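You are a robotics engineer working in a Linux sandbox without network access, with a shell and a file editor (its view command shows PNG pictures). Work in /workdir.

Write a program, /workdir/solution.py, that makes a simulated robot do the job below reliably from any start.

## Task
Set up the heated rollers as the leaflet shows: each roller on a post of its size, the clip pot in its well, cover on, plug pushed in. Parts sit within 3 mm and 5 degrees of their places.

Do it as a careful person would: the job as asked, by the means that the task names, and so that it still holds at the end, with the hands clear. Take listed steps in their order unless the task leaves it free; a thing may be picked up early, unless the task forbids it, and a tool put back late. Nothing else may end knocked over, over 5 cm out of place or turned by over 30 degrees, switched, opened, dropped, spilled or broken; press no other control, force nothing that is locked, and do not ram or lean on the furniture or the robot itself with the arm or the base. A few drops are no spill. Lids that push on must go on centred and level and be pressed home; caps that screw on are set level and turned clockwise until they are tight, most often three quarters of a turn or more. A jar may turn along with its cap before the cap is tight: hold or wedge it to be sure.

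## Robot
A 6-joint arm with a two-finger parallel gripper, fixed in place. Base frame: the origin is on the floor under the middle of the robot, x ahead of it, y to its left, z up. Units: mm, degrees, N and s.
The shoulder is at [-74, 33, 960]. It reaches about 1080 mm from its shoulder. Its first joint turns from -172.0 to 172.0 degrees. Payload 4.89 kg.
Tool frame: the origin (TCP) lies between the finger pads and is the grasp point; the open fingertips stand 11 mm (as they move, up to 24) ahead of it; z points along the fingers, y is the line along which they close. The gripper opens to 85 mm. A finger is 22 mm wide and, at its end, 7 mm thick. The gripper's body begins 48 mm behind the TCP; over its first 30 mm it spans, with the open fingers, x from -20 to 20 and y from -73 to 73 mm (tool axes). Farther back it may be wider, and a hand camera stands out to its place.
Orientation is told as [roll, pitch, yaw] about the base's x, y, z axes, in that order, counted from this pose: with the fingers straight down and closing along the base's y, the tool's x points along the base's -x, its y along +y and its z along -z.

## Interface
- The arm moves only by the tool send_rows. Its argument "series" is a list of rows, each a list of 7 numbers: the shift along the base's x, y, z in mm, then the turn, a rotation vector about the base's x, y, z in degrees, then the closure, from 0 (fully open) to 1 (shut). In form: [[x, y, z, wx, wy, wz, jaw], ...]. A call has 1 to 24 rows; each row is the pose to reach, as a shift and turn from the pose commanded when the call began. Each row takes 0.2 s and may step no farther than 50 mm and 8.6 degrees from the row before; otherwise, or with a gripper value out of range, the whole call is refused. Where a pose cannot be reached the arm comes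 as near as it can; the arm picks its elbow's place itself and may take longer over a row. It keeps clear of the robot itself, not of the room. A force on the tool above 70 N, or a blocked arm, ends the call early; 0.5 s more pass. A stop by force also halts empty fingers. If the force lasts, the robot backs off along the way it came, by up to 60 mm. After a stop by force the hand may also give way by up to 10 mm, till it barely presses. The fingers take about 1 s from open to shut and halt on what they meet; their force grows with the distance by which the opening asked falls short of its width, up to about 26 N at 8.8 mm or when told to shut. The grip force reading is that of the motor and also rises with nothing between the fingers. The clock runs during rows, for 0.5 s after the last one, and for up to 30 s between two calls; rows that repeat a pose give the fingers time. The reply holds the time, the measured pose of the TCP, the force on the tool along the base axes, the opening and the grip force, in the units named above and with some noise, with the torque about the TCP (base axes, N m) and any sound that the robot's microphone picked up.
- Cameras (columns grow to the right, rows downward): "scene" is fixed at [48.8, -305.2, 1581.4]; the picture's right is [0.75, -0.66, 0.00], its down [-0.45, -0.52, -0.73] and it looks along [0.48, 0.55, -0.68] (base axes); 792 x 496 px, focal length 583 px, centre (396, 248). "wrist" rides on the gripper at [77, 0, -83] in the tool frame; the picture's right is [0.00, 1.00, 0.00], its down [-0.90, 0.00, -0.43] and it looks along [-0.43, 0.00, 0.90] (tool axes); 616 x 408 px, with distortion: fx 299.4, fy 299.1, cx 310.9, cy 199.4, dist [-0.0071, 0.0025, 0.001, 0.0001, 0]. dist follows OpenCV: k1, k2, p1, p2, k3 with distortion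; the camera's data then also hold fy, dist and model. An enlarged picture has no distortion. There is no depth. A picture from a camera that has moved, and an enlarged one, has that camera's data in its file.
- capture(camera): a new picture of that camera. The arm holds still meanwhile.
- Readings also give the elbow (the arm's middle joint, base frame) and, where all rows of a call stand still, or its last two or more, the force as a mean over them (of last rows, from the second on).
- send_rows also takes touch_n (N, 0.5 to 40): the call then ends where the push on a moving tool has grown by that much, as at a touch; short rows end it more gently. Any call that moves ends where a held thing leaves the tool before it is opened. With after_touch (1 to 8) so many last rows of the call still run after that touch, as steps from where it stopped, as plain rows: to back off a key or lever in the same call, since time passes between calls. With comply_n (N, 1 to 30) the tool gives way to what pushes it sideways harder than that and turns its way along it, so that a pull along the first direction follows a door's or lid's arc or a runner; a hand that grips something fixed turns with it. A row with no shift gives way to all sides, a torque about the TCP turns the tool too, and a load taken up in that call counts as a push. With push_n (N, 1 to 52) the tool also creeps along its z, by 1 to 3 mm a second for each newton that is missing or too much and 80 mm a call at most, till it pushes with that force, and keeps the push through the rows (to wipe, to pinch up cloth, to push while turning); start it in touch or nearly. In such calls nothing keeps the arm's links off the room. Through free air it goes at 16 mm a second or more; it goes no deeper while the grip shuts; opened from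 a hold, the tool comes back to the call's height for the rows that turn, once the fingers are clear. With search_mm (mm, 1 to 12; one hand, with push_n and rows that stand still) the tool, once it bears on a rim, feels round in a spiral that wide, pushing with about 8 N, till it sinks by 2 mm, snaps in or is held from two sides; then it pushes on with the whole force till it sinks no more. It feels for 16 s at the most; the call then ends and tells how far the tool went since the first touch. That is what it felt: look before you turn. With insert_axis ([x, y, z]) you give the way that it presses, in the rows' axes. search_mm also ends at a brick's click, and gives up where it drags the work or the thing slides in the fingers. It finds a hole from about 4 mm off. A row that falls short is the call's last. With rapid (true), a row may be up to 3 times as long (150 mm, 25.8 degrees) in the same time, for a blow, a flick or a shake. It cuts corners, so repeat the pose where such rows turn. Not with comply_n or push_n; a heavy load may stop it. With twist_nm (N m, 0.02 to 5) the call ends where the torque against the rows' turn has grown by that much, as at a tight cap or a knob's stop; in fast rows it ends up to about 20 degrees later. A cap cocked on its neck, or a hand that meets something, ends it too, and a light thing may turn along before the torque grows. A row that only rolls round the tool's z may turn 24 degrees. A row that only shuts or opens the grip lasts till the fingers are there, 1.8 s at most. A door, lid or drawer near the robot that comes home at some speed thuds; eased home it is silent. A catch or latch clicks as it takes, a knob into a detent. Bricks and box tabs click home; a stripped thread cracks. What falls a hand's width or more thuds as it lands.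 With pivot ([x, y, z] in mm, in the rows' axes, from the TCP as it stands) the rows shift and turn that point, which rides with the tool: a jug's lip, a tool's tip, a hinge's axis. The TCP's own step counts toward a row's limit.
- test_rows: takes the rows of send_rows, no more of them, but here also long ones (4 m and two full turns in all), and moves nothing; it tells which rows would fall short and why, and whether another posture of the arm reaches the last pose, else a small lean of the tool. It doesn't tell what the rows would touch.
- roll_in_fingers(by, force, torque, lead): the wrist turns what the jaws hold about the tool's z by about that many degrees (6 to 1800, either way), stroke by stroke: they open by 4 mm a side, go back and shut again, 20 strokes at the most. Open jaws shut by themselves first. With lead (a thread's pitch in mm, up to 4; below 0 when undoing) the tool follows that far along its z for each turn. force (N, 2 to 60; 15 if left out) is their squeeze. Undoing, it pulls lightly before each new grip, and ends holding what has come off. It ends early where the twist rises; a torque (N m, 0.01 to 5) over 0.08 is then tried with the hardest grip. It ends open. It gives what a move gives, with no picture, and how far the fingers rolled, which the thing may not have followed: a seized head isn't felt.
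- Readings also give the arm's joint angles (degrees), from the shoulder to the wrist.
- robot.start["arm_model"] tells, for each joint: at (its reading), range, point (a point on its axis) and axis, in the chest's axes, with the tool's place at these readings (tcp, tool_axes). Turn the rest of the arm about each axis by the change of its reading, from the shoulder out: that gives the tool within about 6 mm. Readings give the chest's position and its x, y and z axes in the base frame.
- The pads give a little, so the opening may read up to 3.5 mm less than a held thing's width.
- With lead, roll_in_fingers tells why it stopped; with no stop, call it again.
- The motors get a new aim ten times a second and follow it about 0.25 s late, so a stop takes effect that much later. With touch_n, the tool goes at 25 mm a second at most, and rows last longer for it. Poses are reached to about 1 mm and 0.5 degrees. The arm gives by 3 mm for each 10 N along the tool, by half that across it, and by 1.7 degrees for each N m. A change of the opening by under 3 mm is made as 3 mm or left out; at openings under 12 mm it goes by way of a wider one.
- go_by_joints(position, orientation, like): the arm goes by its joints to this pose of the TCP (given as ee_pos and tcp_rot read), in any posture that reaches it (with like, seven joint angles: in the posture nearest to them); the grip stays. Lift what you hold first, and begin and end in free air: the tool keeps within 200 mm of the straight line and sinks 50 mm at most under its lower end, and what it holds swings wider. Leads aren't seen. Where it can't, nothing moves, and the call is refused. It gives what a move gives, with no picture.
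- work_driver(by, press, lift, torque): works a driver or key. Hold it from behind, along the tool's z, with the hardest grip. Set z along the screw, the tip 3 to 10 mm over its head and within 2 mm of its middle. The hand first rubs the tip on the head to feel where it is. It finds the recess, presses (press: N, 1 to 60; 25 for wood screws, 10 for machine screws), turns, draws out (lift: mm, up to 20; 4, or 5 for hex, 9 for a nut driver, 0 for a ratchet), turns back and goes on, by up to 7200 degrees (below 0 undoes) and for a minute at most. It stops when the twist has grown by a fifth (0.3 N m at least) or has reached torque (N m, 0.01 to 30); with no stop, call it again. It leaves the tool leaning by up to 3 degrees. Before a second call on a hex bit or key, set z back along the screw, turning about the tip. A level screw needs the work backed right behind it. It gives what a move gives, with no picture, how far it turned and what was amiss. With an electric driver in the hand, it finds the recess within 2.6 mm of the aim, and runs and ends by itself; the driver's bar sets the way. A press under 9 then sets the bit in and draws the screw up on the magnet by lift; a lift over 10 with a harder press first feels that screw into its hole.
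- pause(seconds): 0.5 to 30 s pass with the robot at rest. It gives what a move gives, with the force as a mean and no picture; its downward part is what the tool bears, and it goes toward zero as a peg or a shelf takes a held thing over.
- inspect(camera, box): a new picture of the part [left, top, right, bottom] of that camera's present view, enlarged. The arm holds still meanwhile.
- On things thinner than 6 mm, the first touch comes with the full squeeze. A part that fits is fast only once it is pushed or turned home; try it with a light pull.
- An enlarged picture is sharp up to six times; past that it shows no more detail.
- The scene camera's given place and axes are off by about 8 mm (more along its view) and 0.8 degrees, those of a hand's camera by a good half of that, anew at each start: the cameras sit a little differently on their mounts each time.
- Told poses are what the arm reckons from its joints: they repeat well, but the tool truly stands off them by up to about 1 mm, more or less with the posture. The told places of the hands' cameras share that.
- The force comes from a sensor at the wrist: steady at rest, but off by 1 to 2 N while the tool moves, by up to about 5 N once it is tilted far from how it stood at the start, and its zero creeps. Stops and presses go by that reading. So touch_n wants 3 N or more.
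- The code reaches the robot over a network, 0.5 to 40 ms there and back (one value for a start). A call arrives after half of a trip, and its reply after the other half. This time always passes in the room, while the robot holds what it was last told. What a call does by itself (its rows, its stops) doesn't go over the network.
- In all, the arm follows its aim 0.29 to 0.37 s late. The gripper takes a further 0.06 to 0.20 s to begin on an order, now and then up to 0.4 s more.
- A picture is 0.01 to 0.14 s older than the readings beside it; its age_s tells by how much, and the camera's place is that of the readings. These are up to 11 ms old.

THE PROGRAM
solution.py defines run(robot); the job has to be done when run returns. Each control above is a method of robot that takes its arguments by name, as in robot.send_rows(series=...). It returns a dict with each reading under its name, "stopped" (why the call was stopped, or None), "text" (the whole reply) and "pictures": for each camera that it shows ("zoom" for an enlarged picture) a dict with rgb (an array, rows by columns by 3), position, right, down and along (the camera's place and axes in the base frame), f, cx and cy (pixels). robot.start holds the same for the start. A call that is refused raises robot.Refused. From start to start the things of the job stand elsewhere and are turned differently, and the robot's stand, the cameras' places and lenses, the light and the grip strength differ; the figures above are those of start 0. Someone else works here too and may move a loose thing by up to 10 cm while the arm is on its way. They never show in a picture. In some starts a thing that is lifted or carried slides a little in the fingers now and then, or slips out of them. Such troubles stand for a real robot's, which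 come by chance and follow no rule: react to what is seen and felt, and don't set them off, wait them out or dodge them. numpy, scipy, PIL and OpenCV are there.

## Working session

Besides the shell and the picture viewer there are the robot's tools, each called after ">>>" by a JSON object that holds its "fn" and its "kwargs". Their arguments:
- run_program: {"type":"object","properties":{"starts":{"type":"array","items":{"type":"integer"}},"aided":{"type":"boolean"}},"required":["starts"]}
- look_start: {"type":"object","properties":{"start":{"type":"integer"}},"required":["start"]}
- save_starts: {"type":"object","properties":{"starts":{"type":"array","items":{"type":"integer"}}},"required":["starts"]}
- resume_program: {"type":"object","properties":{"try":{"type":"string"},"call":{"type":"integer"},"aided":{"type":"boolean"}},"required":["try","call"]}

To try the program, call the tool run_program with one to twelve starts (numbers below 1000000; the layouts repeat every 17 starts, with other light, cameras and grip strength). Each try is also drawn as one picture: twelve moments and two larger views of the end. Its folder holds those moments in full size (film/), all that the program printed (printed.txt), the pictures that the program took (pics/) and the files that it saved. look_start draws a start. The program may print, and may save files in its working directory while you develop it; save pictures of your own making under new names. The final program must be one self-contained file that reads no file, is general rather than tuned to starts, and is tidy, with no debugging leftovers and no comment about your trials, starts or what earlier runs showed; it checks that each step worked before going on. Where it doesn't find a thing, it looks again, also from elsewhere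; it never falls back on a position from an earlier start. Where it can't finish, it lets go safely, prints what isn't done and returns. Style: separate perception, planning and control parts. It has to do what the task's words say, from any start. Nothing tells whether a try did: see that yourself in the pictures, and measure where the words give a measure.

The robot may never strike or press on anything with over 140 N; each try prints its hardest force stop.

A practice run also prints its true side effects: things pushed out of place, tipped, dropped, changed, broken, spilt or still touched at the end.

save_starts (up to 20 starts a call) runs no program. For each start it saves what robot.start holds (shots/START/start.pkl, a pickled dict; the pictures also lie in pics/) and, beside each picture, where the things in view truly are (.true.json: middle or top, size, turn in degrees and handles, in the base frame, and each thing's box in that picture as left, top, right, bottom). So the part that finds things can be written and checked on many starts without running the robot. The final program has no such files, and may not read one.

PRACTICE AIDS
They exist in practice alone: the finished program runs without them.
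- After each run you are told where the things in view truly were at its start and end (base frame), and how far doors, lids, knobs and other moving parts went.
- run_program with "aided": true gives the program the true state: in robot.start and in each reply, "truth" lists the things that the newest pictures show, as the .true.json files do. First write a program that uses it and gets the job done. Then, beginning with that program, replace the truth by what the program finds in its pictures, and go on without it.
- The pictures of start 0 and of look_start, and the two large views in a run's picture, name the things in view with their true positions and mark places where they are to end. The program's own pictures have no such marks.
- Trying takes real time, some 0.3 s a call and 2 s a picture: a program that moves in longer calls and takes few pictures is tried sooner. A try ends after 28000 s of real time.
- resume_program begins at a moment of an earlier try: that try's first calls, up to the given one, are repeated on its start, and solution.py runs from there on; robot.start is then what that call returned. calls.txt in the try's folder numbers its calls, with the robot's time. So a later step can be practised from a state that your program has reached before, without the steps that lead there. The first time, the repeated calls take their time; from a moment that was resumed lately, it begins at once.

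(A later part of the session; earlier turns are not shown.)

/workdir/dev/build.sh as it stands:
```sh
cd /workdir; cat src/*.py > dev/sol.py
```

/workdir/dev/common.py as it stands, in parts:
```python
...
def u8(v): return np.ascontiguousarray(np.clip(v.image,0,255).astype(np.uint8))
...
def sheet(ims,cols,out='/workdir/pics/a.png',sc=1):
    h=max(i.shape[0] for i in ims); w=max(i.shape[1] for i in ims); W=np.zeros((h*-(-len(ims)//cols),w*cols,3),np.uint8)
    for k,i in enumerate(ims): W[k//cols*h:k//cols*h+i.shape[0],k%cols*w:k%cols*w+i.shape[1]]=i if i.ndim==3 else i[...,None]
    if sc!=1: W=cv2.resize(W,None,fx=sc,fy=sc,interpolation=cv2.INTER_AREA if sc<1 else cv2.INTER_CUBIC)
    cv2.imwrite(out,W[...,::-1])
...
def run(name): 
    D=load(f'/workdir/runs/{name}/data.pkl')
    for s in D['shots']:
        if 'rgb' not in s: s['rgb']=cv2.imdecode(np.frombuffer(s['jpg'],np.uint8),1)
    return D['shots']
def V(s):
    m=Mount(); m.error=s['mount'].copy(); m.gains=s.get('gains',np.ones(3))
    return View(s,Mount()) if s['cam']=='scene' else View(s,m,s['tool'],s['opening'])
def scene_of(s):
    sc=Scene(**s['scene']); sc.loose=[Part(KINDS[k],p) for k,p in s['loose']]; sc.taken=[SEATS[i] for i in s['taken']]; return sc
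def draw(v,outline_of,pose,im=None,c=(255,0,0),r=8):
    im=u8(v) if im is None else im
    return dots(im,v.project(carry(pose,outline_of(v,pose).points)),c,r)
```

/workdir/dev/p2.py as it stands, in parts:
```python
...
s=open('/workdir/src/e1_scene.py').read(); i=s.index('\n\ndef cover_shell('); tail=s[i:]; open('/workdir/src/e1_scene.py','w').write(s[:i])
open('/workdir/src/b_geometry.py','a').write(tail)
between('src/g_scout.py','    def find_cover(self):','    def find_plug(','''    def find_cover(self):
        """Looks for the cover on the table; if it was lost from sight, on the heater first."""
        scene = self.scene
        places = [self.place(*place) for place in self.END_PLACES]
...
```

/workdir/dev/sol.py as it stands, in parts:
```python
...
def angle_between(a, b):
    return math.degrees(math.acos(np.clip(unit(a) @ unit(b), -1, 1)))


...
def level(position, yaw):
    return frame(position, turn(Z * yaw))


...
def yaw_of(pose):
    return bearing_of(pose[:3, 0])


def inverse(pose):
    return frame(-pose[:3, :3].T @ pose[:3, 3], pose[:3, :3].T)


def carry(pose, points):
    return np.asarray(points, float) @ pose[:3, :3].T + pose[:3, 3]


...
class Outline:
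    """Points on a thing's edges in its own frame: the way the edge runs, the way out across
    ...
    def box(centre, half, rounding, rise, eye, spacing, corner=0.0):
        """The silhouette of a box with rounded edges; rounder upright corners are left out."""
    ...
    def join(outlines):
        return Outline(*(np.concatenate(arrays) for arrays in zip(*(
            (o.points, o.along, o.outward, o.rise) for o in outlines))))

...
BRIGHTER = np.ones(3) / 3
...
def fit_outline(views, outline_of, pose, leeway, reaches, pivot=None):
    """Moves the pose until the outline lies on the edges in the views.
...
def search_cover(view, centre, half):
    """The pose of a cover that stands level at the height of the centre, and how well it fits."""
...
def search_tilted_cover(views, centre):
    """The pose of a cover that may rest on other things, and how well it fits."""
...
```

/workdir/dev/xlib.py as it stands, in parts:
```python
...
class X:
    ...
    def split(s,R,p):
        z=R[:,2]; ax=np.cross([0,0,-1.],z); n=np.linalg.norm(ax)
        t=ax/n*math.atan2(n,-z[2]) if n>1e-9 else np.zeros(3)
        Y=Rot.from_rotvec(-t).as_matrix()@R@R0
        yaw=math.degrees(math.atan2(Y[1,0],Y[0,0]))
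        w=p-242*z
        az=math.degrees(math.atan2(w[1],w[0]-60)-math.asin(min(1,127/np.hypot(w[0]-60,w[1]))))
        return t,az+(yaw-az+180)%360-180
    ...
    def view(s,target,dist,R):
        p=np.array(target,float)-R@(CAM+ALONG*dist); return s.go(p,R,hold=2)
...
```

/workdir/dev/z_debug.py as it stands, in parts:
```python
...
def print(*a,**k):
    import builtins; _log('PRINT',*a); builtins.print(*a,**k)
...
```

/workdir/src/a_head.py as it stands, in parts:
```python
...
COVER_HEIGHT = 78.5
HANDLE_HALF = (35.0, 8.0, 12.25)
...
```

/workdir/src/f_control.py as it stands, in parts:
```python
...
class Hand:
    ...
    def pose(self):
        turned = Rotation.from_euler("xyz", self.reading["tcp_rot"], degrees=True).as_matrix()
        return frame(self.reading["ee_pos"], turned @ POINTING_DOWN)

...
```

```bash
cd /workdir && cat src/c4_things.py; for s in 241 253 239; do n=$(grep -n "INJECT drop cover" runs/017_start$s/log.txt | head -1 | cut -d: -f1); sed -n "$n,\$p" runs/017_start$s/log.txt | grep -v "#\|track_h" | head -40 | cut -c1-150; echo; done
```

```text
def cover_outline(view, pose):
    """The handle and the clear shell, without what is seen too flatly to show."""
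    eye = carry(inverse(pose), view.eye)
    handle = Outline.box(Z * (COVER_HEIGHT + HANDLE_HALF[2]), HANDLE_HALF, 3.0, BRIGHTER, eye, 2.5)
    shell = Outline.box(Z * COVER_HEIGHT / 2, (*np.subtract(COVER_HALF, 0.5), COVER_HEIGHT / 2), 3.3,
                        LESS_VIOLET, eye, 12.0, 10.0)
    end_on = np.abs((unit(eye - handle.points) * handle.along).sum(1)) > 0.96
    return Outline.join([handle.only(~end_on), shell.only(unit(eye - shell.points)[:, 2] > 0.3)])


def search_cover(view, centre, half):
    """The pose of a cover that stands level at the height of the centre, and how well it fits."""
    plan = Plan(centre, half, 3.0)
    edge = plan.slopes(view, lightness(view), centre[2] + COVER_HEIGHT + HANDLE_HALF[2] + 4, 0.25)
    rim = Plan(centre, half, 3.0).slopes(
        view, cv2.GaussianBlur(warmth(view), (0, 0), 3), centre[2] + COVER_HEIGHT * 0.7, 0.05)
    handle = Outline.rectangle(np.zeros(3), np.add(HANDLE_HALF[:2], 1), 3, BRIGHTER, 5.0)
    shell = Outline.rectangle(np.zeros(3), np.add(COVER_HALF, 3), 14, WARMER, 25.0)

    def score_at(pose):
        return (plan.along_outline(edge, handle.moved(pose))
                + plan.along_outline(rim, shell.moved(pose)))

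    fits = [fit_outline([view], cover_outline, pose, (8, 8, 0, 0, 0, 5), (6, 4, 2, 1.5))
            for pose, _ in plan.best(score_at, range(0, 180, 4), centre[2], 4, 30.0)]
    return max(fits, key=lambda fit: fit[1])


def search_tilted_cover(views, centre):
    """The pose of a cover that may rest on other things, and how well it fits."""
    fits = []
    for height in (0, 25, 50, 75, 100):
        pose, _ = search_cover(views[0], centre + Z * height, 200)
        fits.append(fit_outline(views, cover_outline, pose, (15, 15, 15, 8, 8, 6),
                                (20, 12, 8, 5, 3, 2, 1.5), cover_handle(pose).pose))
    return max(fits, key=lambda fit: fit[1])


def plug_outline(view, pose, with_nose=True):
    eye = carry(inverse(pose), view.eye)
    body = Outline.box(np.zeros(3), PLUG_HALF, 2.8, BRIGHTER, eye, 1.5)
    nose = Outline.box(X * (PLUG_HALF[0] + NOSE_LENGTH - NOSE_HALF[0]), NOSE_HALF, 2.8, BRIGHTER,
                       eye, 1.5)
    at_end = np.abs(body.outward[:, 0]) > 0.3
    joined = np.where(body.points[:, 0] > 0, NOSE_HALF[1] + 2, 6.5)
    return Outline.join([body.only(~at_end | (np.abs(body.points[:, 1]) > joined)),
                         nose.only((nose.outward[:, 0] > -0.3) & with_nose)])


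def search_plug(view, centre, half):
    """The pose of a plug that lies flat at the height of the centre, and how well it fits."""
    plan = Plan(centre, half, 2.0)
    light, seen = plan.draw(view, lightness(view), centre[2] + PLUG_HALF[2] + 2)
    dark = (np.tanh((cv2.blur(light, (41, 41)) - light - 0.4) / 0.2) * seen)[..., None]
    inside = np.concatenate([lattice((-11, -4, 4, 11), (-8, 0, 8), (0,)),
                             lattice((20, 25), (-5, 0, 5), (0,)), lattice((-20, -27), (0,), (0,))])
    outside = np.concatenate([lattice((-10, 0, 10), (-19, 19), (0,)),
                              lattice((-25, 26), (-14, 14), (0,)),
                              lattice((36, 42), (-5, 0, 5), (0,)), lattice((-28,), (-9, 9), (0,))])
    points = np.concatenate([inside, outside])
    weights = np.repeat([1.0, -1.0], [len(inside), len(outside)])[:, None]
    found = plan.best(lambda pose: plan.gather(dark, carry(pose, points), weights),
                      range(0, 360, 6), centre[2] + PLUG_HALF[2], 3, 30.0)
    fits = [fit_outline([view], plug_outline, pose @ frame(X * along), (4, 4, 0, 0, 0, 6),
                        (4, 3, 2, 1.5))
            for pose, score in found if score > 0.55 for along in (0, 3, -3, 6, -6)]
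    return max(fits, key=lambda fit: fit[1], default=(None, 0.0))


def find_mat(views, heater):
    """The mat beyond the heater's end, or None."""
    outline = Outline.rectangle(Z * MAT_HEIGHT / 2, MAT_HALF, 8, WARMER, 40.0)
    poses = poses_about(heater @ frame((-320, 30, 0)), span(100, 10), span(120, 10), span(44, 4))
    scores = contrast_across(views, warmth, outline, poses, 10.0, 0.2)

    def silhouette_of(view, pose):
        return Outline.box(Z * MAT_HEIGHT / 2, (*MAT_HALF, MAT_HEIGHT / 2), 1.0, WARMER,
                           carry(inverse(pose), view.eye), 10.0, 6.0)

    pose, share = fit_outline(views, silhouette_of, poses[scores.argmax()], (10, 10, 0, 0, 0, 5),
                              (8, 5, 3, 2))
    return pose if scores.max() > 0.3 else None


def leaflet_corners():
    width, height = LEAFLET_SIZE
    up = turn(-X * LEAFLET_LEAN) @ Z * height
    return np.array([-X * width / 2, X * width / 2, X * width / 2 + up, -X * width / 2 + up])


def find_leaflet(views, heater):
    """The leaflet that stands behind the heater, or None."""
    corners = leaflet_corners()
    outline = Outline.join([
        Outline.line(0.95 * a + 0.05 * b, 0.05 * a + 0.95 * b, unit((a + b) / 2 - corners.mean(0)),
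                     -Z, count)
        for a, b, count in zip(corners, np.roll(corners, -1, 0), (12, 8, 4, 8))])
    poses = poses_about(heater @ frame((-20, 250, 0)), span(120, 8), span(90, 6), span(20, 2))
    scores = contrast_across(views, lambda view: 0.3 * -lightness(view) + warmth(view), outline,
                             poses, 8.0, 0.25)
    pose, share = fit_outline(views, lambda view, pose: outline, poses[scores.argmax()],
                              (8, 8, 0, 1.5, 0, 3), (6, 4, 2))
    return pose if scores.max() > 0.3 else None


def toward_expected(view, seen, expected, anchor, height_weight):
    """The seen pose moved along the line of sight, where one view is least sure, toward the
    expected one. The weight tells how well the height was known beside the place."""
    ray, weights = unit(anchor - view.eye), np.array([1, 1, height_weight])
    apart = anchor - carry(seen @ inverse(expected), anchor)
    return shifted(seen, ray * np.clip(apart * weights @ ray / (ray * weights @ ray), -3, 3))


def fit_held(view, outline_of, expected, swing):
    """The pose of a thing in the fingers, and how well it fits. It may have slid down or swung."""
    pads = view.tool @ frame(Z * 12)
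    fits = [fit_outline([view], outline_of, shifted(expected, -Z * slide),
                        (3, 0.4, 3, 0.07 * swing, swing, 0.3), (7, 4, 2, 1.5), pads)
            for slide in (0, 3, -3, 6, 9, 12, 16, 20)]
    pose, share = max(fits, key=lambda fit: fit[1])
    return toward_expected(view, pose, expected, pads[:3, 3], 0.05), share
 574.8 INJECT drop cover about [  0.   0. 244.] None []
 576.2 PRINT Looking again: injected drop.
 580.9    fit cover_is_on [-0.4  2.2  1.3] [0.1 2.1 1.3] share 0.39
 589.4    fit cover_is_on [-2.8  0.2  4.1] [-0.7 -1.4 -0.2] share 0.64
 589.4 PRINT Looking again: the next thing is out of reach.
 600.2    fit cover_is_on [-3.  -0.   4.3] [-0.9 -1.3 -0.2] share 0.63
 600.2 PRINT Looking again: the next thing is out of reach.
 611.0    fit cover_is_on [-3.1 -0.   4.1] [-0.9 -1.3 -0.1] share 0.66
 611.0 PRINT Looking again: the next thing is out of reach.
 621.8    fit cover_is_on [-3.   0.1  4. ] [-0.8 -1.3 -0.2] share 0.63
 621.8 PRINT Looking again: the next thing is out of reach.
 632.5    fit cover_is_on [-3.1 -0.5  4.5] [-1.3 -1.4 -0.2] share 0.65
 632.5 PRINT Looking again: the next thing is out of reach.
 643.2    fit cover_is_on [-3.3 -0.3  4.4] [-1.1 -1.3 -0.2] share 0.68
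 643.2 PRINT Looking again: the next thing is out of reach.
 654.0    fit cover_is_on [-3.5 -0.4  4.6] [-0.9 -1.1 -0.2] share 0.68
 654.0 PRINT Looking again: the next thing is out of reach.
 664.8    fit cover_is_on [-2.9  0.   4.1] [-0.9 -1.3 -0.2] share 0.67
 675.3    fit cover_is_on [ 1.7 -0.6  4. ] [-1.1  1.8 -0. ] share 0.45
 685.9    fit cover_is_on [ 1.5  1.9 -0.2] [-0.   1.3  0. ] share 0.59
 690.4    fit plug_is_in [-1.4 -1.   0. ] [ 0.   0.  -0.3] share 0.13
 696.8    fit sight_thing [-0.1  0.7 -0.9] [ 0.   0.  -0.3] share 0.96
 696.8 TAKE plug [220.7 155.7   8.5] home [160.  30.  24.] slant 20 tilt 20 cost 11.3
 700.3    send 8 {'touch_n': 6.0}  F [-0.1  1.2 -0.6] [221.6 165.6  28.3] 
 702.5    took 24.1
 702.5    before [-1.5  0.  -2.2] 20.0
 705.9 INJECT drop plug about [239.8  30.   53. ] None []
 707.4 PRINT Looking again: injected drop.
 715.9    fit plug_is_in [-0.6 -0.3  0. ] [ 0.   0.  -0.1] share 0.02
 722.1    fit sight_thing [-1.   0.5 -1. ] [0.  0.  0.1] share 0.99
 722.1 TAKE plug [219.4  77.3   8.6] home [160.  30.  24.] slant 20 tilt 20 cost 11.2
 724.5    send 8 {'touch_n': 6.0}  F [ 0.1  1.3 -0.5] [220.4  86.6  28.8] 
 726.7    took 24.1
 726.7    before [-1.5  0.  -2.2] 20.0
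 729.8    fit held [ 0.3 -0.9 -2. ] [ 0.1 -0.8 -0.2] share 0.77
 732.6    send 13 {'touch_n': 4.0} stopped in row 11: the force on the tool changed by as much  F [ 1.1  0.8 -1.3] [239.6  30.2  28.7] 
 733.8    nudge [-0. -0. -2.] F [0.1 1.2 3.6] [239.7  30.3  28.6] [-19.9   0.4 -53.7]
 734.8    gauged [-0.9 -0.9 -2.6] 20.8
 737.7    send 6 {'touch_n': 6.0}  F [ 0.8  0.5 -1.8] [187.2  31.1  44.2] 
 738.9    nudge [0. 0. 0.] F [ 0.6  0.6 -1.7] [187.3  31.1  44.2] [-20.4   0.2 -53.5]

 599.2 INJECT drop cover about [135.7  -0.5 244. ] None []
 600.6 PRINT Looking again: injected drop.
 604.4    fit cover_is_on [ 0.6 -0.3 -1. ] [0.7 0.8 0.2] share 0.12
 613.0    fit cover_is_on [-0.5  1.3 -1.6] [-1.1 -2.2  0.4] share 0.12
 623.6    fit cover_is_on [-2.5  1.  -4.5] [-1.6 -2.2  1. ] share 0.24
 634.1    fit cover_is_on [-0.3 -1.3  0.6] [-0.1 -0.7 -0.4] share 0.31
 641.4    fit sight_thing [-2.8 -1.7 -0.9] [ 0.  -0.   0.3] share 0.15
 641.4 PRINT Looking again: the cover is not where it was seen.
 651.2    fit cover_is_on [ 1.  -4.   0.7] [ 0.2  0.4 -0. ] share 0.32
 661.7    fit cover_is_on [-2.7  1.7 -4.1] [-1.5 -2.   0.8] share 0.26
 672.2    fit cover_is_on [-0.4 -0.6  0.5] [-0.  -0.6 -0.1] share 0.37
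 679.6    fit sight_thing [-2.5 -0.8 -1.7] [ 0.  -0.   0.1] share 0.28
 679.6 PRINT Looking again: the cover is not where it was seen.
 689.4    fit cover_is_on [-1.7 -3.4  1.4] [-0.  -0.9 -0. ] share 0.45
 699.9    fit cover_is_on [-2.2  1.5 -3.1] [-1.9 -1.8  1. ] share 0.25
 710.4    fit cover_is_on [-0.7 -0.6  0.7] [-0.  -0.8 -0.4] share 0.37
 717.7    fit sight_thing [-2.9 -1.  -1.5] [-0. -0. -0.] share 0.28
 717.7 PRINT Looking again: the cover is not where it was seen.
 727.5    fit cover_is_on [-1.5 -3.4  1.6] [ 0.  -1.1  0.1] share 0.47
 738.0    fit cover_is_on [-2.8 -0.4 -2.6] [-1.7 -1.4  0.4] share 0.23
 748.6    fit cover_is_on [-0.8  1.8  0.6] [-0.2 -0.6  0.1] share 0.37
 755.8    fit sight_thing [-1.6 -1.  -1.5] [ 0.  -0.   0.2] share 0.29
 755.8 PRINT Looking again: the cover is not where it was seen.
 765.7    fit cover_is_on [-1.7 -3.6  1.6] [-0.2 -1.   0.1] share 0.47
 776.2    fit cover_is_on [-2.8  1.6 -3.9] [-1.5 -1.8  0.9] share 0.24
 786.7    fit cover_is_on [-0.5 -0.7  0.7] [-0.2 -0.9  0.1] share 0.39
 794.2    fit sight_thing [-2.3 -1.3 -1.5] [-0.   0.   0.1] share 0.27
 794.2 PRINT Looking again: the cover is not where it was seen.
 804.0    fit cover_is_on [-1.4 -3.5  1.8] [ 0.  -1.1  0.1] share 0.45
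 814.6    fit cover_is_on [-2.5  1.7 -3.4] [-0.8 -1.8  0.4] share 0.22
 825.2    fit cover_is_on [-0.3 -0.6  0.6] [-0.1 -0.7 -0.3] share 0.33
 832.6    fit sight_thing [-1.3 -0.9 -1.6] [-0. -0.  0.] share 0.28
 832.6 PRINT Looking again: the cover is not where it was seen.
 842.5    fit cover_is_on [-0.5 -3.8  1.7] [ 0.1 -0.8  0.1] share 0.35
 853.1    fit cover_is_on [-2.4  1.  -4.1] [-1.7 -2.   1. ] share 0.22
 863.7    fit cover_is_on [-0.4 -1.5  0.7] [ 0.  -0.9 -0.2] share 0.28
 871.1    fit sight_thing [-1.8 -1.  -1.8] [-0.   0.   0.1] share 0.26
 871.1 PRINT Looking again: the cover is not where it was seen.
 880.9    fit cover_is_on [-1.7 -2.9  1.5] [ 0.3 -1.   0.1] share 0.51
 891.5    fit cover_is_on [-2.4  1.8 -3.1] [-1.6 -1.8  1.1] share 0.25

 548.7 INJECT drop cover about [ -0.   0. 244.] None []
 550.2 PRINT Looking again: injected drop.
 555.1    fit cover_is_on [ 2.  -0.8 -0.2] [0.8 0.1 0.7] share 0.34
 564.0    fit cover_is_on [-0.3 -0.5  4. ] [1.9 0.4 0.2] share 0.30
 564.0 PRINT Looking again: the next thing is out of reach.
 575.1    fit cover_is_on [ 0.6 -0.2  2.3] [ 1.7 -0.6  0.3] share 0.34
 575.1 PRINT Looking again: the next thing is out of reach.
 586.3    fit cover_is_on [ 0.7 -0.3  2.1] [ 1.6 -0.6  0.2] share 0.32
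 586.3 PRINT Looking again: the next thing is out of reach.
 597.4    fit cover_is_on [ 1.2 -0.2  3.2] [ 1.8 -1.3  0.2] share 0.31
 597.4 PRINT Looking again: the next thing is out of reach.
 608.5    fit cover_is_on [ 0.8 -0.1  2.1] [ 1.7 -1.   0.1] share 0.32
 608.5 PRINT Looking again: the next thing is out of reach.
 619.7    fit cover_is_on [ 0.6 -0.1  2.9] [ 1.9 -0.9  0.1] share 0.30
 619.7 PRINT Looking again: the next thing is out of reach.
 630.9    fit cover_is_on [1.3 0.1 3.1] [ 2.  -1.3  0.1] share 0.33
 630.9 PRINT Looking again: the next thing is out of reach.
 642.0    fit cover_is_on [ 1.1 -0.3  1.7] [ 1.6 -1.3  0. ] share 0.31
 642.0 PRINT Looking again: the next thing is out of reach.
 645.4 PRINT Not done, as too many steps failed: cover, plug.
 645.4 real 802 cpu 50
```

```bash
cd /workdir && cat src/c1_view.py | sed -n 150,383p
```

```text
    @staticmethod
    def line(start, end, outward, rise, count):
        return Outline.of(np.linspace(start, end, count), unit(np.subtract(end, start)),
                          outward, rise)

    @staticmethod
    def circle(centre, radius, rise, count=24):
        spokes = ring(1.0, 0.0, count)
        return Outline.of(centre + radius * spokes, np.cross(Z, spokes), spokes, rise)

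    @staticmethod
    def rectangle(centre, half, corner, rise, spacing):
        sides = []
        for out, along in ((X, Y), (-X, Y), (Y, X), (-Y, X)):
            middle = centre + out * (np.abs(out[:2]) @ half)
            reach = along[:2] @ half - corner
            sides.append(Outline.line(middle - reach * along, middle + reach * along, out, rise,
                                      max(3, round(2 * reach / spacing))))
        return Outline.join(sides)

    @staticmethod
    def box(centre, half, rounding, rise, eye, spacing, corner=0.0):
        """The silhouette of a box with rounded edges; rounder upright corners are left out."""
        core, eye = np.subtract(half, rounding), eye - centre
        lines = [Outline.of(np.zeros((0, 3)), X, Y, rise)]
        for axis, p, q in itertools.product(range(2 if corner else 3), (1, -1), (1, -1)):
            along, first, second = np.roll(np.eye(3), -axis, 0) * np.array([[1], [p], [q]])
            middle = (first + second) * core
            if ((eye - middle) @ first > rounding) != ((eye - middle) @ second > rounding):
                out = unit(np.cross(along, eye - middle))
                out *= np.sign(out @ (first + second))
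                middle = centre + middle + rounding * out
                reach = (core[axis] - corner - 0.5) * along
                lines.append(Outline.line(middle - reach, middle + reach, out, rise,
                                          max(3, round(2 * core[axis] / spacing))))
        return Outline.join(lines)

    @staticmethod
    def join(outlines):
        return Outline(*(np.concatenate(arrays) for arrays in zip(*(
            (o.points, o.along, o.outward, o.rise) for o in outlines))))

    def only(self, keep):
        return Outline(self.points[keep], self.along[keep], self.outward[keep], self.rise[keep])

    def moved(self, pose):
        return Outline(carry(pose, self.points), self.along @ pose[:3, :3].T,
                       self.outward @ pose[:3, :3].T, self.rise)


BRIGHTER = np.ones(3) / 3
WARMER = np.array([0.7, 0.0, -0.7])
LESS_VIOLET = np.array([0.0, 1.2, -1.2])


@dataclass(eq=False)
class Edges:
    """Where the points of an outline were found in one view."""
    view: View
    points: np.ndarray
    pixels: np.ndarray
    normals: np.ndarray
    weight: float
    sought: int

    def errors(self, pose):
        """In pixels of the plain picture, however much this one is enlarged."""
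        apart = self.view.project(carry(pose, self.points)) - self.pixels
        return (apart * self.normals).sum(1) * self.weight


def find_edges(view, outline, pose, reach, least=4.0):
    """Looks across each point of the outline, so many plain pixels each way, for its edge."""
    placed = outline.moved(pose)
    pixels = view.project(placed.points)
    along = unit(view.project(placed.points + 0.1 * placed.along) - pixels)
    normals = np.stack([along[:, 1], -along[:, 0]], 1)
    out = view.project(placed.points + 0.1 * placed.outward) - pixels
    normals *= np.where((normals * out).sum(1) < 0, -1, 1)[:, None]
    zoom = max(1.0, view.focal[0] / 450)
    offsets = np.arange(-math.ceil(2 * reach * zoom) - 2, math.ceil(2 * reach * zoom) + 3) / 2
    probes = pixels[:, None] + normals[:, None] * offsets[:, None]
    profile = (view.sample(view.image, probes) * placed.rise[:, None]).sum(2)
    slope = profile[:, 2:] - profile[:, :-2]
    slope *= view.sample(view.clear, probes)[:, 1:-1] > 0.99
    before, here, after = slope[:, :-2], slope[:, 1:-1], slope[:, 2:]
    nearness = 1 - 0.5 * (offsets[2:-2] / offsets[-2]) ** 2
    peaks = np.where((here >= before) & (here >= after), here * nearness, 0)
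    rows, best = np.arange(len(pixels)), peaks.argmax(1)
    before, here, after = before[rows, best], here[rows, best], after[rows, best]
    fraction = 0.25 * (before - after) / np.minimum(before - 2 * here + after, -1e-6)
    found = pixels + normals * (offsets[best + 2] + np.clip(fraction, -0.5, 0.5))[:, None]
    visible = view.sample(view.clear, pixels) > 0.99
    good = visible & (peaks[rows, best] > least / zoom)
    return Edges(view, outline.points[good], found[good], normals[good], 1 / zoom,
                 int(visible.sum()))


def solve_robustly(errors, count, spread):
    """The step that makes the errors least; errors far beyond the spread count for little."""
    step = np.zeros(count)
    for _ in range(4):
        now = errors(step)
        slopes = np.stack([errors(step + 1e-3 * axis) - now for axis in np.eye(count)], 1) / 1e-3
        change = np.zeros(count)
        for _ in range(5):
            weighted = slopes.T / (1 + ((now + slopes @ change) / spread) ** 2)
            weighted[:, -count:] = slopes.T[:, -count:]
            change = -np.linalg.solve(weighted @ slopes, weighted @ now)
        step += change
        if np.abs(change).max() < 0.02:
            break
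    return step


def fit_outline(views, outline_of, pose, leeway, reaches, pivot=None):
    """Moves the pose until the outline lies on the edges in the views.

    The leeway tells how far the pose may be off (0: not at all) along and about its own axes,
    or those of the pivot. Gives the pose and the share of the outline that was found on edges.
    """
    if pivot is not None:
        offset = inverse(pivot) @ pose
        pivot, share = fit_outline(
            views, lambda view, at: outline_of(view, at @ offset).moved(offset), pivot, leeway,
            reaches)
        return pivot @ offset, share
    leeway = np.asarray(leeway, float)
    free = np.flatnonzero(leeway)
    spread_out = np.eye(6)[free]
    start, step = pose, np.zeros(len(free))
    for reach in reaches:
        edges = [find_edges(view, outline_of(view, pose), pose, reach) for view in views]

        def errors(change):
            moved = nudged(start, (step + change) @ spread_out)
            return np.concatenate([*(e.errors(moved) for e in edges),
                                   (step + change) / leeway[free]])

        step = step + solve_robustly(errors, len(free), max(0.3, reach / 5))
        pose = nudged(start, step @ spread_out)
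    hits = sum((np.abs(e.errors(pose)) < 0.8).sum() for e in edges)
    return pose, hits / max(sum(e.sought for e in edges), 12)


class Plan:
    """A level square of the room, drawn from above."""

    def __init__(self, centre, half, step):
        self.step = step
        self.xs = centre[0] + np.arange(-half, half + step / 2, step)
        self.ys = centre[1] + np.arange(-half, half + step / 2, step)

    def draw(self, view, layer, height):
        """The layer of a view as it falls on the plane at this height, and where it is seen."""
        pixels = view.project(np.stack(np.broadcast_arrays(self.xs, self.ys[:, None], height), -1))
        return view.sample(layer, pixels), view.sample(view.clear, pixels) > 0.99

    def slopes(self, view, layer, height, full):
        """The layer's slope along x and y, scaled so that a rise by `full` counts about 1."""
        drawn, seen = self.draw(view, layer, height)
        drawn = cv2.GaussianBlur(drawn, (0, 0), 0.8)
        slope = np.stack(np.gradient(drawn)[::-1], -1) * 3 / full
        slope /= np.sqrt(1 + (slope ** 2).sum(-1, keepdims=True))
        return slope * cv2.erode(seen.astype(np.uint8), np.ones((5, 5)))[..., None]

    def gather(self, layer, offsets, weights):
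        """For each place, the weighted mean of the layer's values at these offsets from it."""
        cells = np.round(offsets[:, :2] / self.step).astype(int)
        pad = np.abs(cells).max()
        padded = np.pad(layer, ((pad, pad), (pad, pad), (0, 0))).astype(np.float32)
        planes = [np.ascontiguousarray(plane) for plane in padded.transpose(2, 0, 1)]
        total = np.zeros(layer.shape[:2], np.float32)
        rows, columns = total.shape
        for (x, y), weight in zip(cells + pad, weights):
            for plane, share in zip(planes, weight):
                total += np.float32(share) * plane[y:y + rows, x:x + columns]
        return total / len(offsets)

    def along_outline(self, slopes, outline):
        return self.gather(slopes, outline.points, outline.outward[:, :2])

    def best(self, score_at, yaws, height, count=1, apart=60.0):
        """The best few level poses, each with its score, that lie apart from one another."""
        best = np.full((len(self.ys), len(self.xs)), -np.inf)
        best_yaw = np.zeros(best.shape)
        for yaw in yaws:
            score = score_at(level((0, 0, 0), yaw))
            best_yaw[score > best] = yaw
            best = np.maximum(best, score)
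        found = []
        for _ in range(count):
            row, column = np.unravel_index(best.argmax(), best.shape)
            x, y = self.xs[column], self.ys[row]
            found.append((level((x, y, height), best_yaw[row, column]), float(best[row, column])))
            best[np.hypot(self.xs - x, self.ys[:, None] - y) < apart] = -np.inf
        return found


def contrast_across(views, layer_of, outline, poses, offset, full):
    """For each pose: how well a layer rises across the outline, from -1 to 1."""
    turned = poses[:, :3, :3].transpose(0, 2, 1)
    sides = [(outline.points + side * offset * outline.outward) @ turned + poses[:, None, :3, 3]
             for side in (1, -1)]
    total, count = np.zeros((2, len(poses)))
    for view in views:
        sigma = max(0.5, 0.4 * offset * view.scale(sides[0][0, 0]))
        layer = np.dstack([cv2.GaussianBlur(layer_of(view), (0, 0), min(sigma, 10)), view.clear])
        outside, inside = (view.sample(layer, view.project(points)) for points in sides)
        seen = np.minimum(outside[..., 1], inside[..., 1]) > 0.99
        total += (np.tanh((outside[..., 0] - inside[..., 0]) / full) * seen).sum(1)
        count += seen.sum(1)
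    return total / np.maximum(count, len(outline.points) * 0.6)


def poses_about(pose, xs, ys, yaws):
    grid = lattice(xs, ys, yaws)
    poses = np.tile(np.eye(4), (len(grid), 1, 1))
    poses[:, :2, 3], poses[:, :3, :3] = grid[:, :2], turn(grid[:, 2:] * Z)
    return pose @ poses


def span(reach, step):
    return np.arange(-reach, reach + step / 2, step)


def warmth(view):
    """High on wood, low on what is white, grey or clear."""
    return np.log((view.image[..., 0] + 12) / (view.image[..., 2] + 12))


def lightness(view):
    return np.log(view.image.mean(2) + 12)
```

```bash
cd /workdir/dev && cat > t21.py <<'E'
from common import *
ims=[]
for n in (238,239,240,241,248,251,253,254):
    S=run(f'017_start{n}'); L=open(f'../runs/017_start{n}/log.txt').read().splitlines()
    t0=float([l for l in L if 'INJECT drop cover' in l][0].split()[0])
    A=[(i,s) for i,s in enumerate(S) if s['time']>t0][:5]
    print(n,[(i,s['tag']) for i,s in A],[ (t['centre'],t['yaw'],t['tilt']) for t in A[1][1]['truth'] if 'cover' in t['name']])
    ims.append(u8(V(A[2][1])))
sheet(ims,3,sc=0.75)
E
python3 t21.py
```

```text
238 [(88, 'review_heater'), (89, 'find_cover'), (90, 'find_cover'), (91, 'find_cover'), (92, 'find_cover')] [([550.0, 253.0, 878.0], -75.0, 20)]
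239 [(78, 'review_heater'), (79, 'find_cover'), (80, 'find_cover'), (81, 'find_cover'), (82, 'find_cover')] [([612.0, 10.0, 845.0], 91.0, 3)]
240 [(62, 'review_heater'), (63, 'find_cover'), (64, 'find_cover'), (65, 'find_cover'), (66, 'find_cover')] [([645.0, -5.0, 846.0], 90.0, 9)]
241 [(87, 'review_heater'), (88, 'find_cover'), (89, 'find_cover'), (90, 'find_cover'), (91, 'find_cover')] [([555.0, 315.0, 845.0], 90.0, 2)]
248 [(76, 'review_heater'), (77, 'find_cover'), (78, 'find_cover'), (79, 'find_cover'), (80, 'find_cover')] [([545.0, 255.0, 846.0], 90.0, 8)]
251 [(85, 'review_heater'), (86, 'find_cover'), (87, 'find_cover'), (88, 'find_cover'), (89, 'find_cover')] [([591.0, 132.0, 849.0], 77.0, 24)]
253 [(82, 'review_heater'), (83, 'find_cover'), (84, 'find_cover'), (85, 'find_cover'), (86, 'find_cover')] [([769.0, 31.0, 791.0], 54.0, 180)]
254 [(76, 'review_heater'), (77, 'find_cover'), (78, 'find_cover'), (79, 'find_cover'), (80, 'find_cover')] [([545.0, 361.0, 845.0], 90.0, 3)]
```

View /workdir/pics/a.png

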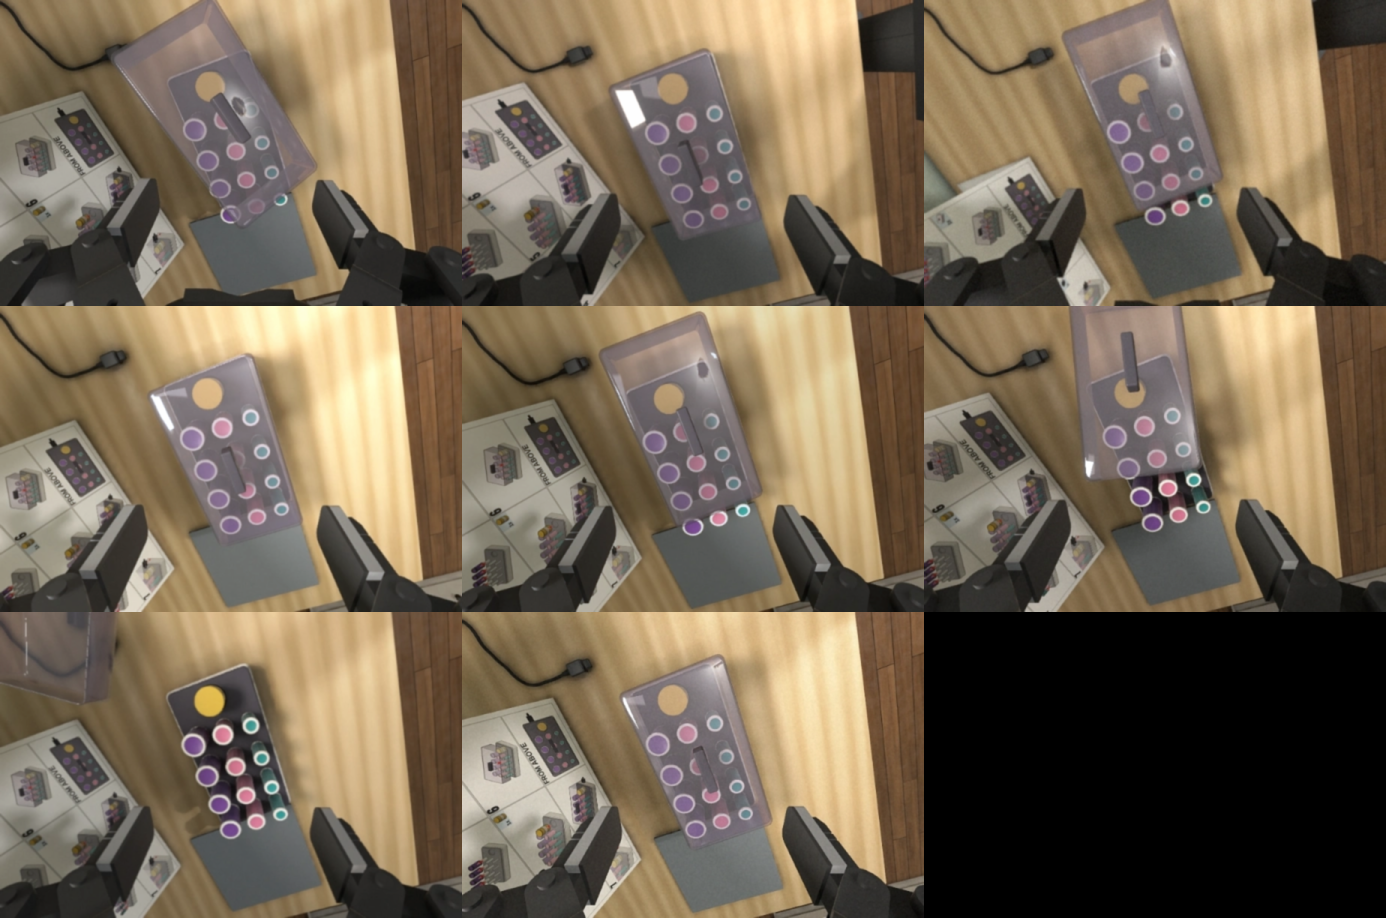

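```bash
cd /workdir/dev && cat > t22.py <<'E'
from common import *
import sys
ims=[]
def handle_only(view,pose):
    eye = carry(inverse(pose), view.eye)
    return Outline.box(Z * (COVER_HEIGHT + HANDLE_HALF[2]), HANDLE_HALF, 3.0, BRIGHTER, eye, 2.5)
for n,i0 in ((238,89),(239,79),(240,63),(241,88),(248,77),(251,86),(253,83),(254,77)):
    S=run(f'017_start{n}'); views=[V(s) for s in S[i0:i0+3]]; sc=scene_of(S[i0])
    tr=[t for t in S[i0]['truth'] if 'cover' in t['name']][0]
    t=time.time(); pose,sh=search_tilted_cover(views,sc.heater[:3,3])
    _,hs=fit_outline(views,handle_only,pose,(1,1,1,0,0,0),(1.5,))
    print(n,carry(pose,Z*51.5)-tr['centre'],'tilt',round(angle_between(pose[:3,2],Z)),tr['tilt'],'yaw',round(yaw_of(pose)),tr['yaw'],f'{sh:.2f} handle {hs:.2f}',round(time.time()-t,1))
    ims.append(draw(views[1],cover_outline,pose,r=14))
sheet(ims,3,sc=0.75)
E
python3 t22.py
```

```text
238 [ 1.08 -1.16 -0.34] tilt 21 20 yaw 105 -75.0 0.74 handle 0.89 0.9
239 [-1.72  0.72  1.96] tilt 4 3 yaw 90 91.0 0.61 handle 0.73 0.9
240 [ 0.85 -0.46 -1.92] tilt 9 9 yaw 90 90.0 0.67 handle 0.72 0.9
241 [-0.36  0.12  1.55] tilt 1 2 yaw 90 90.0 0.54 handle 0.53 0.9
248 [ 1.4  -0.   -0.71] tilt 9 8 yaw 90 90.0 0.64 handle 0.77 0.9
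251 [-0.82  0.51 -0.95] tilt 25 24 yaw 77 77.0 0.75 handle 0.98 0.9
253 [-242.62  238.29  -43.78] tilt 16 180 yaw 90 54.0 0.25 handle 0.46 1.0
254 [1.05 1.03 0.19] tilt 3 3 yaw 90 90.0 0.72 handle 0.73 0.9
```

```bash
cd /workdir/dev && cat > t23.py <<'E'
from common import *
from multiprocessing import Pool
def f(d):
    S=run(d); out=[]
    idx=[i for i,s in enumerate(S) if s['tag']=='find_cover'][:4]
    for i in idx[:2]:
        s=S[i]; v=V(s); sc=scene_of(s); tr=[t for t in (s['truth'] or []) if 'cover' in t['name']]
        if not tr: continue
        tr=tr[0]; place=np.array([*tr['centre'][:2],sc.table])
        pose,sh=search_cover(v,place,260)
        out.append(f"{i} tilt {tr['tilt']} z {tr['centre'][2]} err {np.linalg.norm(carry(pose,Z*51.5)-tr['centre']):.1f} {sh:.2f}")
    return d,out
ds=[os.path.basename(p) for p in sorted(glob.glob('../runs/01[267]_*'))]
with Pool(6) as P:
    for d,o in P.map(f,ds): print(d,' | '.join(o))
E
python3 t23.py
```

```text
012_start171 47 tilt 0 z 791.0 err 0.6 0.88
012_start173 49 tilt 0 z 791.0 err 1.0 0.82
012_start175 95 tilt 0 z 791.0 err 0.6 0.81
012_start176 50 tilt 0 z 791.0 err 1.8 0.66 | 54 tilt 0 z 791.0 err 1.8 0.90
012_start177 52 tilt 0 z 791.0 err 2.1 0.84
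012_start179 52 tilt 0 z 791.0 err 1.1 0.86
012_start180 54 tilt 0 z 791.0 err 1.0 0.69
012_start181 68 tilt 0 z 791.0 err 0.6 0.88
012_start182 57 tilt 0 z 791.0 err 1.0 0.83
012_start183 55 tilt 0 z 791.0 err 1.5 0.87
012_start185 58 tilt 0 z 791.0 err 0.2 0.81
012_start186 75 tilt 0 z 791.0 err 1.6 0.85
016_start204 53 tilt 0 z 791.0 err 0.8 0.88
016_start211 52 tilt 0 z 791.0 err 88.6 0.22
016_start213 50 tilt 0 z 791.0 err 1.3 0.73
016_start214 62 tilt 0 z 791.0 err 1.2 0.68
016_start215 60 tilt 0 z 791.0 err 1.6 0.72
016_start216 57 tilt 0 z 791.0 err 1.2 0.79
016_start217 55 tilt 0 z 791.0 err 2.3 0.76
016_start218 
016_start219 64 tilt 0 z 791.0 err 1.6 0.75
016_start220 70 tilt 0 z 791.0 err 1.0 0.83
016_start228 52 tilt 0 z 791.0 err 1.5 0.74
016_start229 58 tilt 0 z 791.0 err 1.1 0.54
017_start238 85 tilt 0 z 791.0 err 1.5 0.82 | 89 tilt 20 z 878.0 err 94.5 0.30
017_start239 75 tilt 0 z 791.0 err 1.3 0.84 | 79 tilt 3 z 845.0 err 82.1 0.35
017_start240 59 tilt 0 z 791.0 err 0.8 0.70 | 63 tilt 9 z 846.0 err 56.3 0.38
017_start241 84 tilt 0 z 791.0 err 1.1 0.71 | 88 tilt 2 z 845.0 err 59.4 0.27
017_start243 
017_start244 57 tilt 0 z 791.0 err 1.7 0.61 | 61 tilt 0 z 791.0 err 1.1 0.73
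017_start245 
017_start246 85 tilt 0 z 791.0 err 1.7 0.69 | 89 tilt 12 z 825.0 err 45.2 0.53
017_start248 73 tilt 0 z 791.0 err 1.3 0.61 | 77 tilt 8 z 846.0 err 56.3 0.46
017_start251 82 tilt 0 z 791.0 err 0.5 0.83 | 86 tilt 24 z 849.0 err 70.6 0.31
017_start253 79 tilt 0 z 791.0 err 1.5 0.79 | 83 tilt 180 z 791.0 err 62.4 0.27
017_start254 73 tilt 0 z 791.0 err 2.2 0.90 | 77 tilt 3 z 845.0 err 55.2 0.44
```

```bash
cd /workdir/dev && cat > t24.py <<'E'
from common import *
ims=[]
for d,i in (('016_start211',52),('016_start229',58)):
    S=run(d); s=S[i]; v=V(s); sc=scene_of(s); tr=[t for t in (s['truth'] or []) if 'cover' in t['name']][0]
    print([x['tag'] for x in S[i-1:i+5]], tr)
    place=np.array([*tr['centre'][:2],sc.table])
    for dx in (0,1,2):
        pose,sh=search_cover(v,place+dx,260); print(carry(pose,Z*51.5),yaw_of(pose),sh)
    ims.append(draw(v,cover_outline,level(place,tr['yaw']+90),r=8))
sheet(ims,2,sc=1.1)
E
python3 t24.py; grep -A12 "#52 " ../runs/016_start211/log.txt | cut -c1-160
```

```text
['confirm_part', 'find_cover', 'review_heater', 'sight_thing', 'line_up', 'put_cover_on'] {'name': 'roller cover', 'centre': [671.0, -838.0, 791.0], 'size': [290.0, 156.0, 103.0], 'yaw': 178.0, 'tilt': 0, 'foot_top_z': [740.0, 843.0], 'handles': [[671.0, -838.0, 832.0]]}
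[ 637.14 -756.14  790.9 ] -1.1752618652809312 0.2206896551724138
[ 634.84 -755.99  791.9 ] -1.216527598869538 0.22758620689655173
[ 668.95 -836.3   792.9 ] -1.857733185802285 0.6232876712328768
['confirm_part', 'find_cover', 'review_heater', 'sight_thing', 'line_up', 'put_cover_on'] {'name': 'roller cover', 'centre': [533.0, -127.0, 791.0], 'size': [290.0, 156.0, 103.0], 'yaw': -97.0, 'tilt': 0, 'foot_top_z': [740.0, 843.0], 'handles': [[533.0, -127.0, 832.0]]}
[ 532.68 -126.46  791.95] 82.82901391592766 0.539568345323741
[ 532.39 -126.52  792.95] 82.99084802313592 0.5539568345323741
[ 532.13 -126.51  793.95] 82.78132734243454 0.5179856115107914
 343.0 #52 find_cover
 345.4 #53 review_heater
 345.4    fit track_heater [0.3 0.2 0. ] [ 0.   0.  -0.2] share 0.95
 349.6 #54 sight_thing
 349.6    fit sight_thing [ 1.7 -0.6 -0.9] [0.  0.  0.2] share 0.56
 349.6 TAKE cover [347.7  64.7  -0.4] home [ 0.   0.  49.5] slant 50 tilt 50 cost 10.5
 354.4    send 15 {'touch_n': 6.0}  F [-1.2  1.3  1. ] [343.7  53.3 107.7] 
 357.3    took 16.0
 360.8 #55 line_up
 360.8    fit held [1.  0.  0.8] [ 0. -0.  0.] share 0.50
 360.8    fit track_heater [-0.7 -0.4  0. ] [0.  0.  0.3] share 0.95
 364.1    send 7 {'touch_n': 7.0} stopped in row 7: the force on the tool changed by as much a F [-1.8  1.1 -2.5] [-12.6   0.6 160.2] 
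 365.5    send 6 {'touch_n': 10.0} stopped in row 4: the force on the tool changed by as much a F [-1.6  1.1 -2.4] [-12.6   0.7 160.2] 
```

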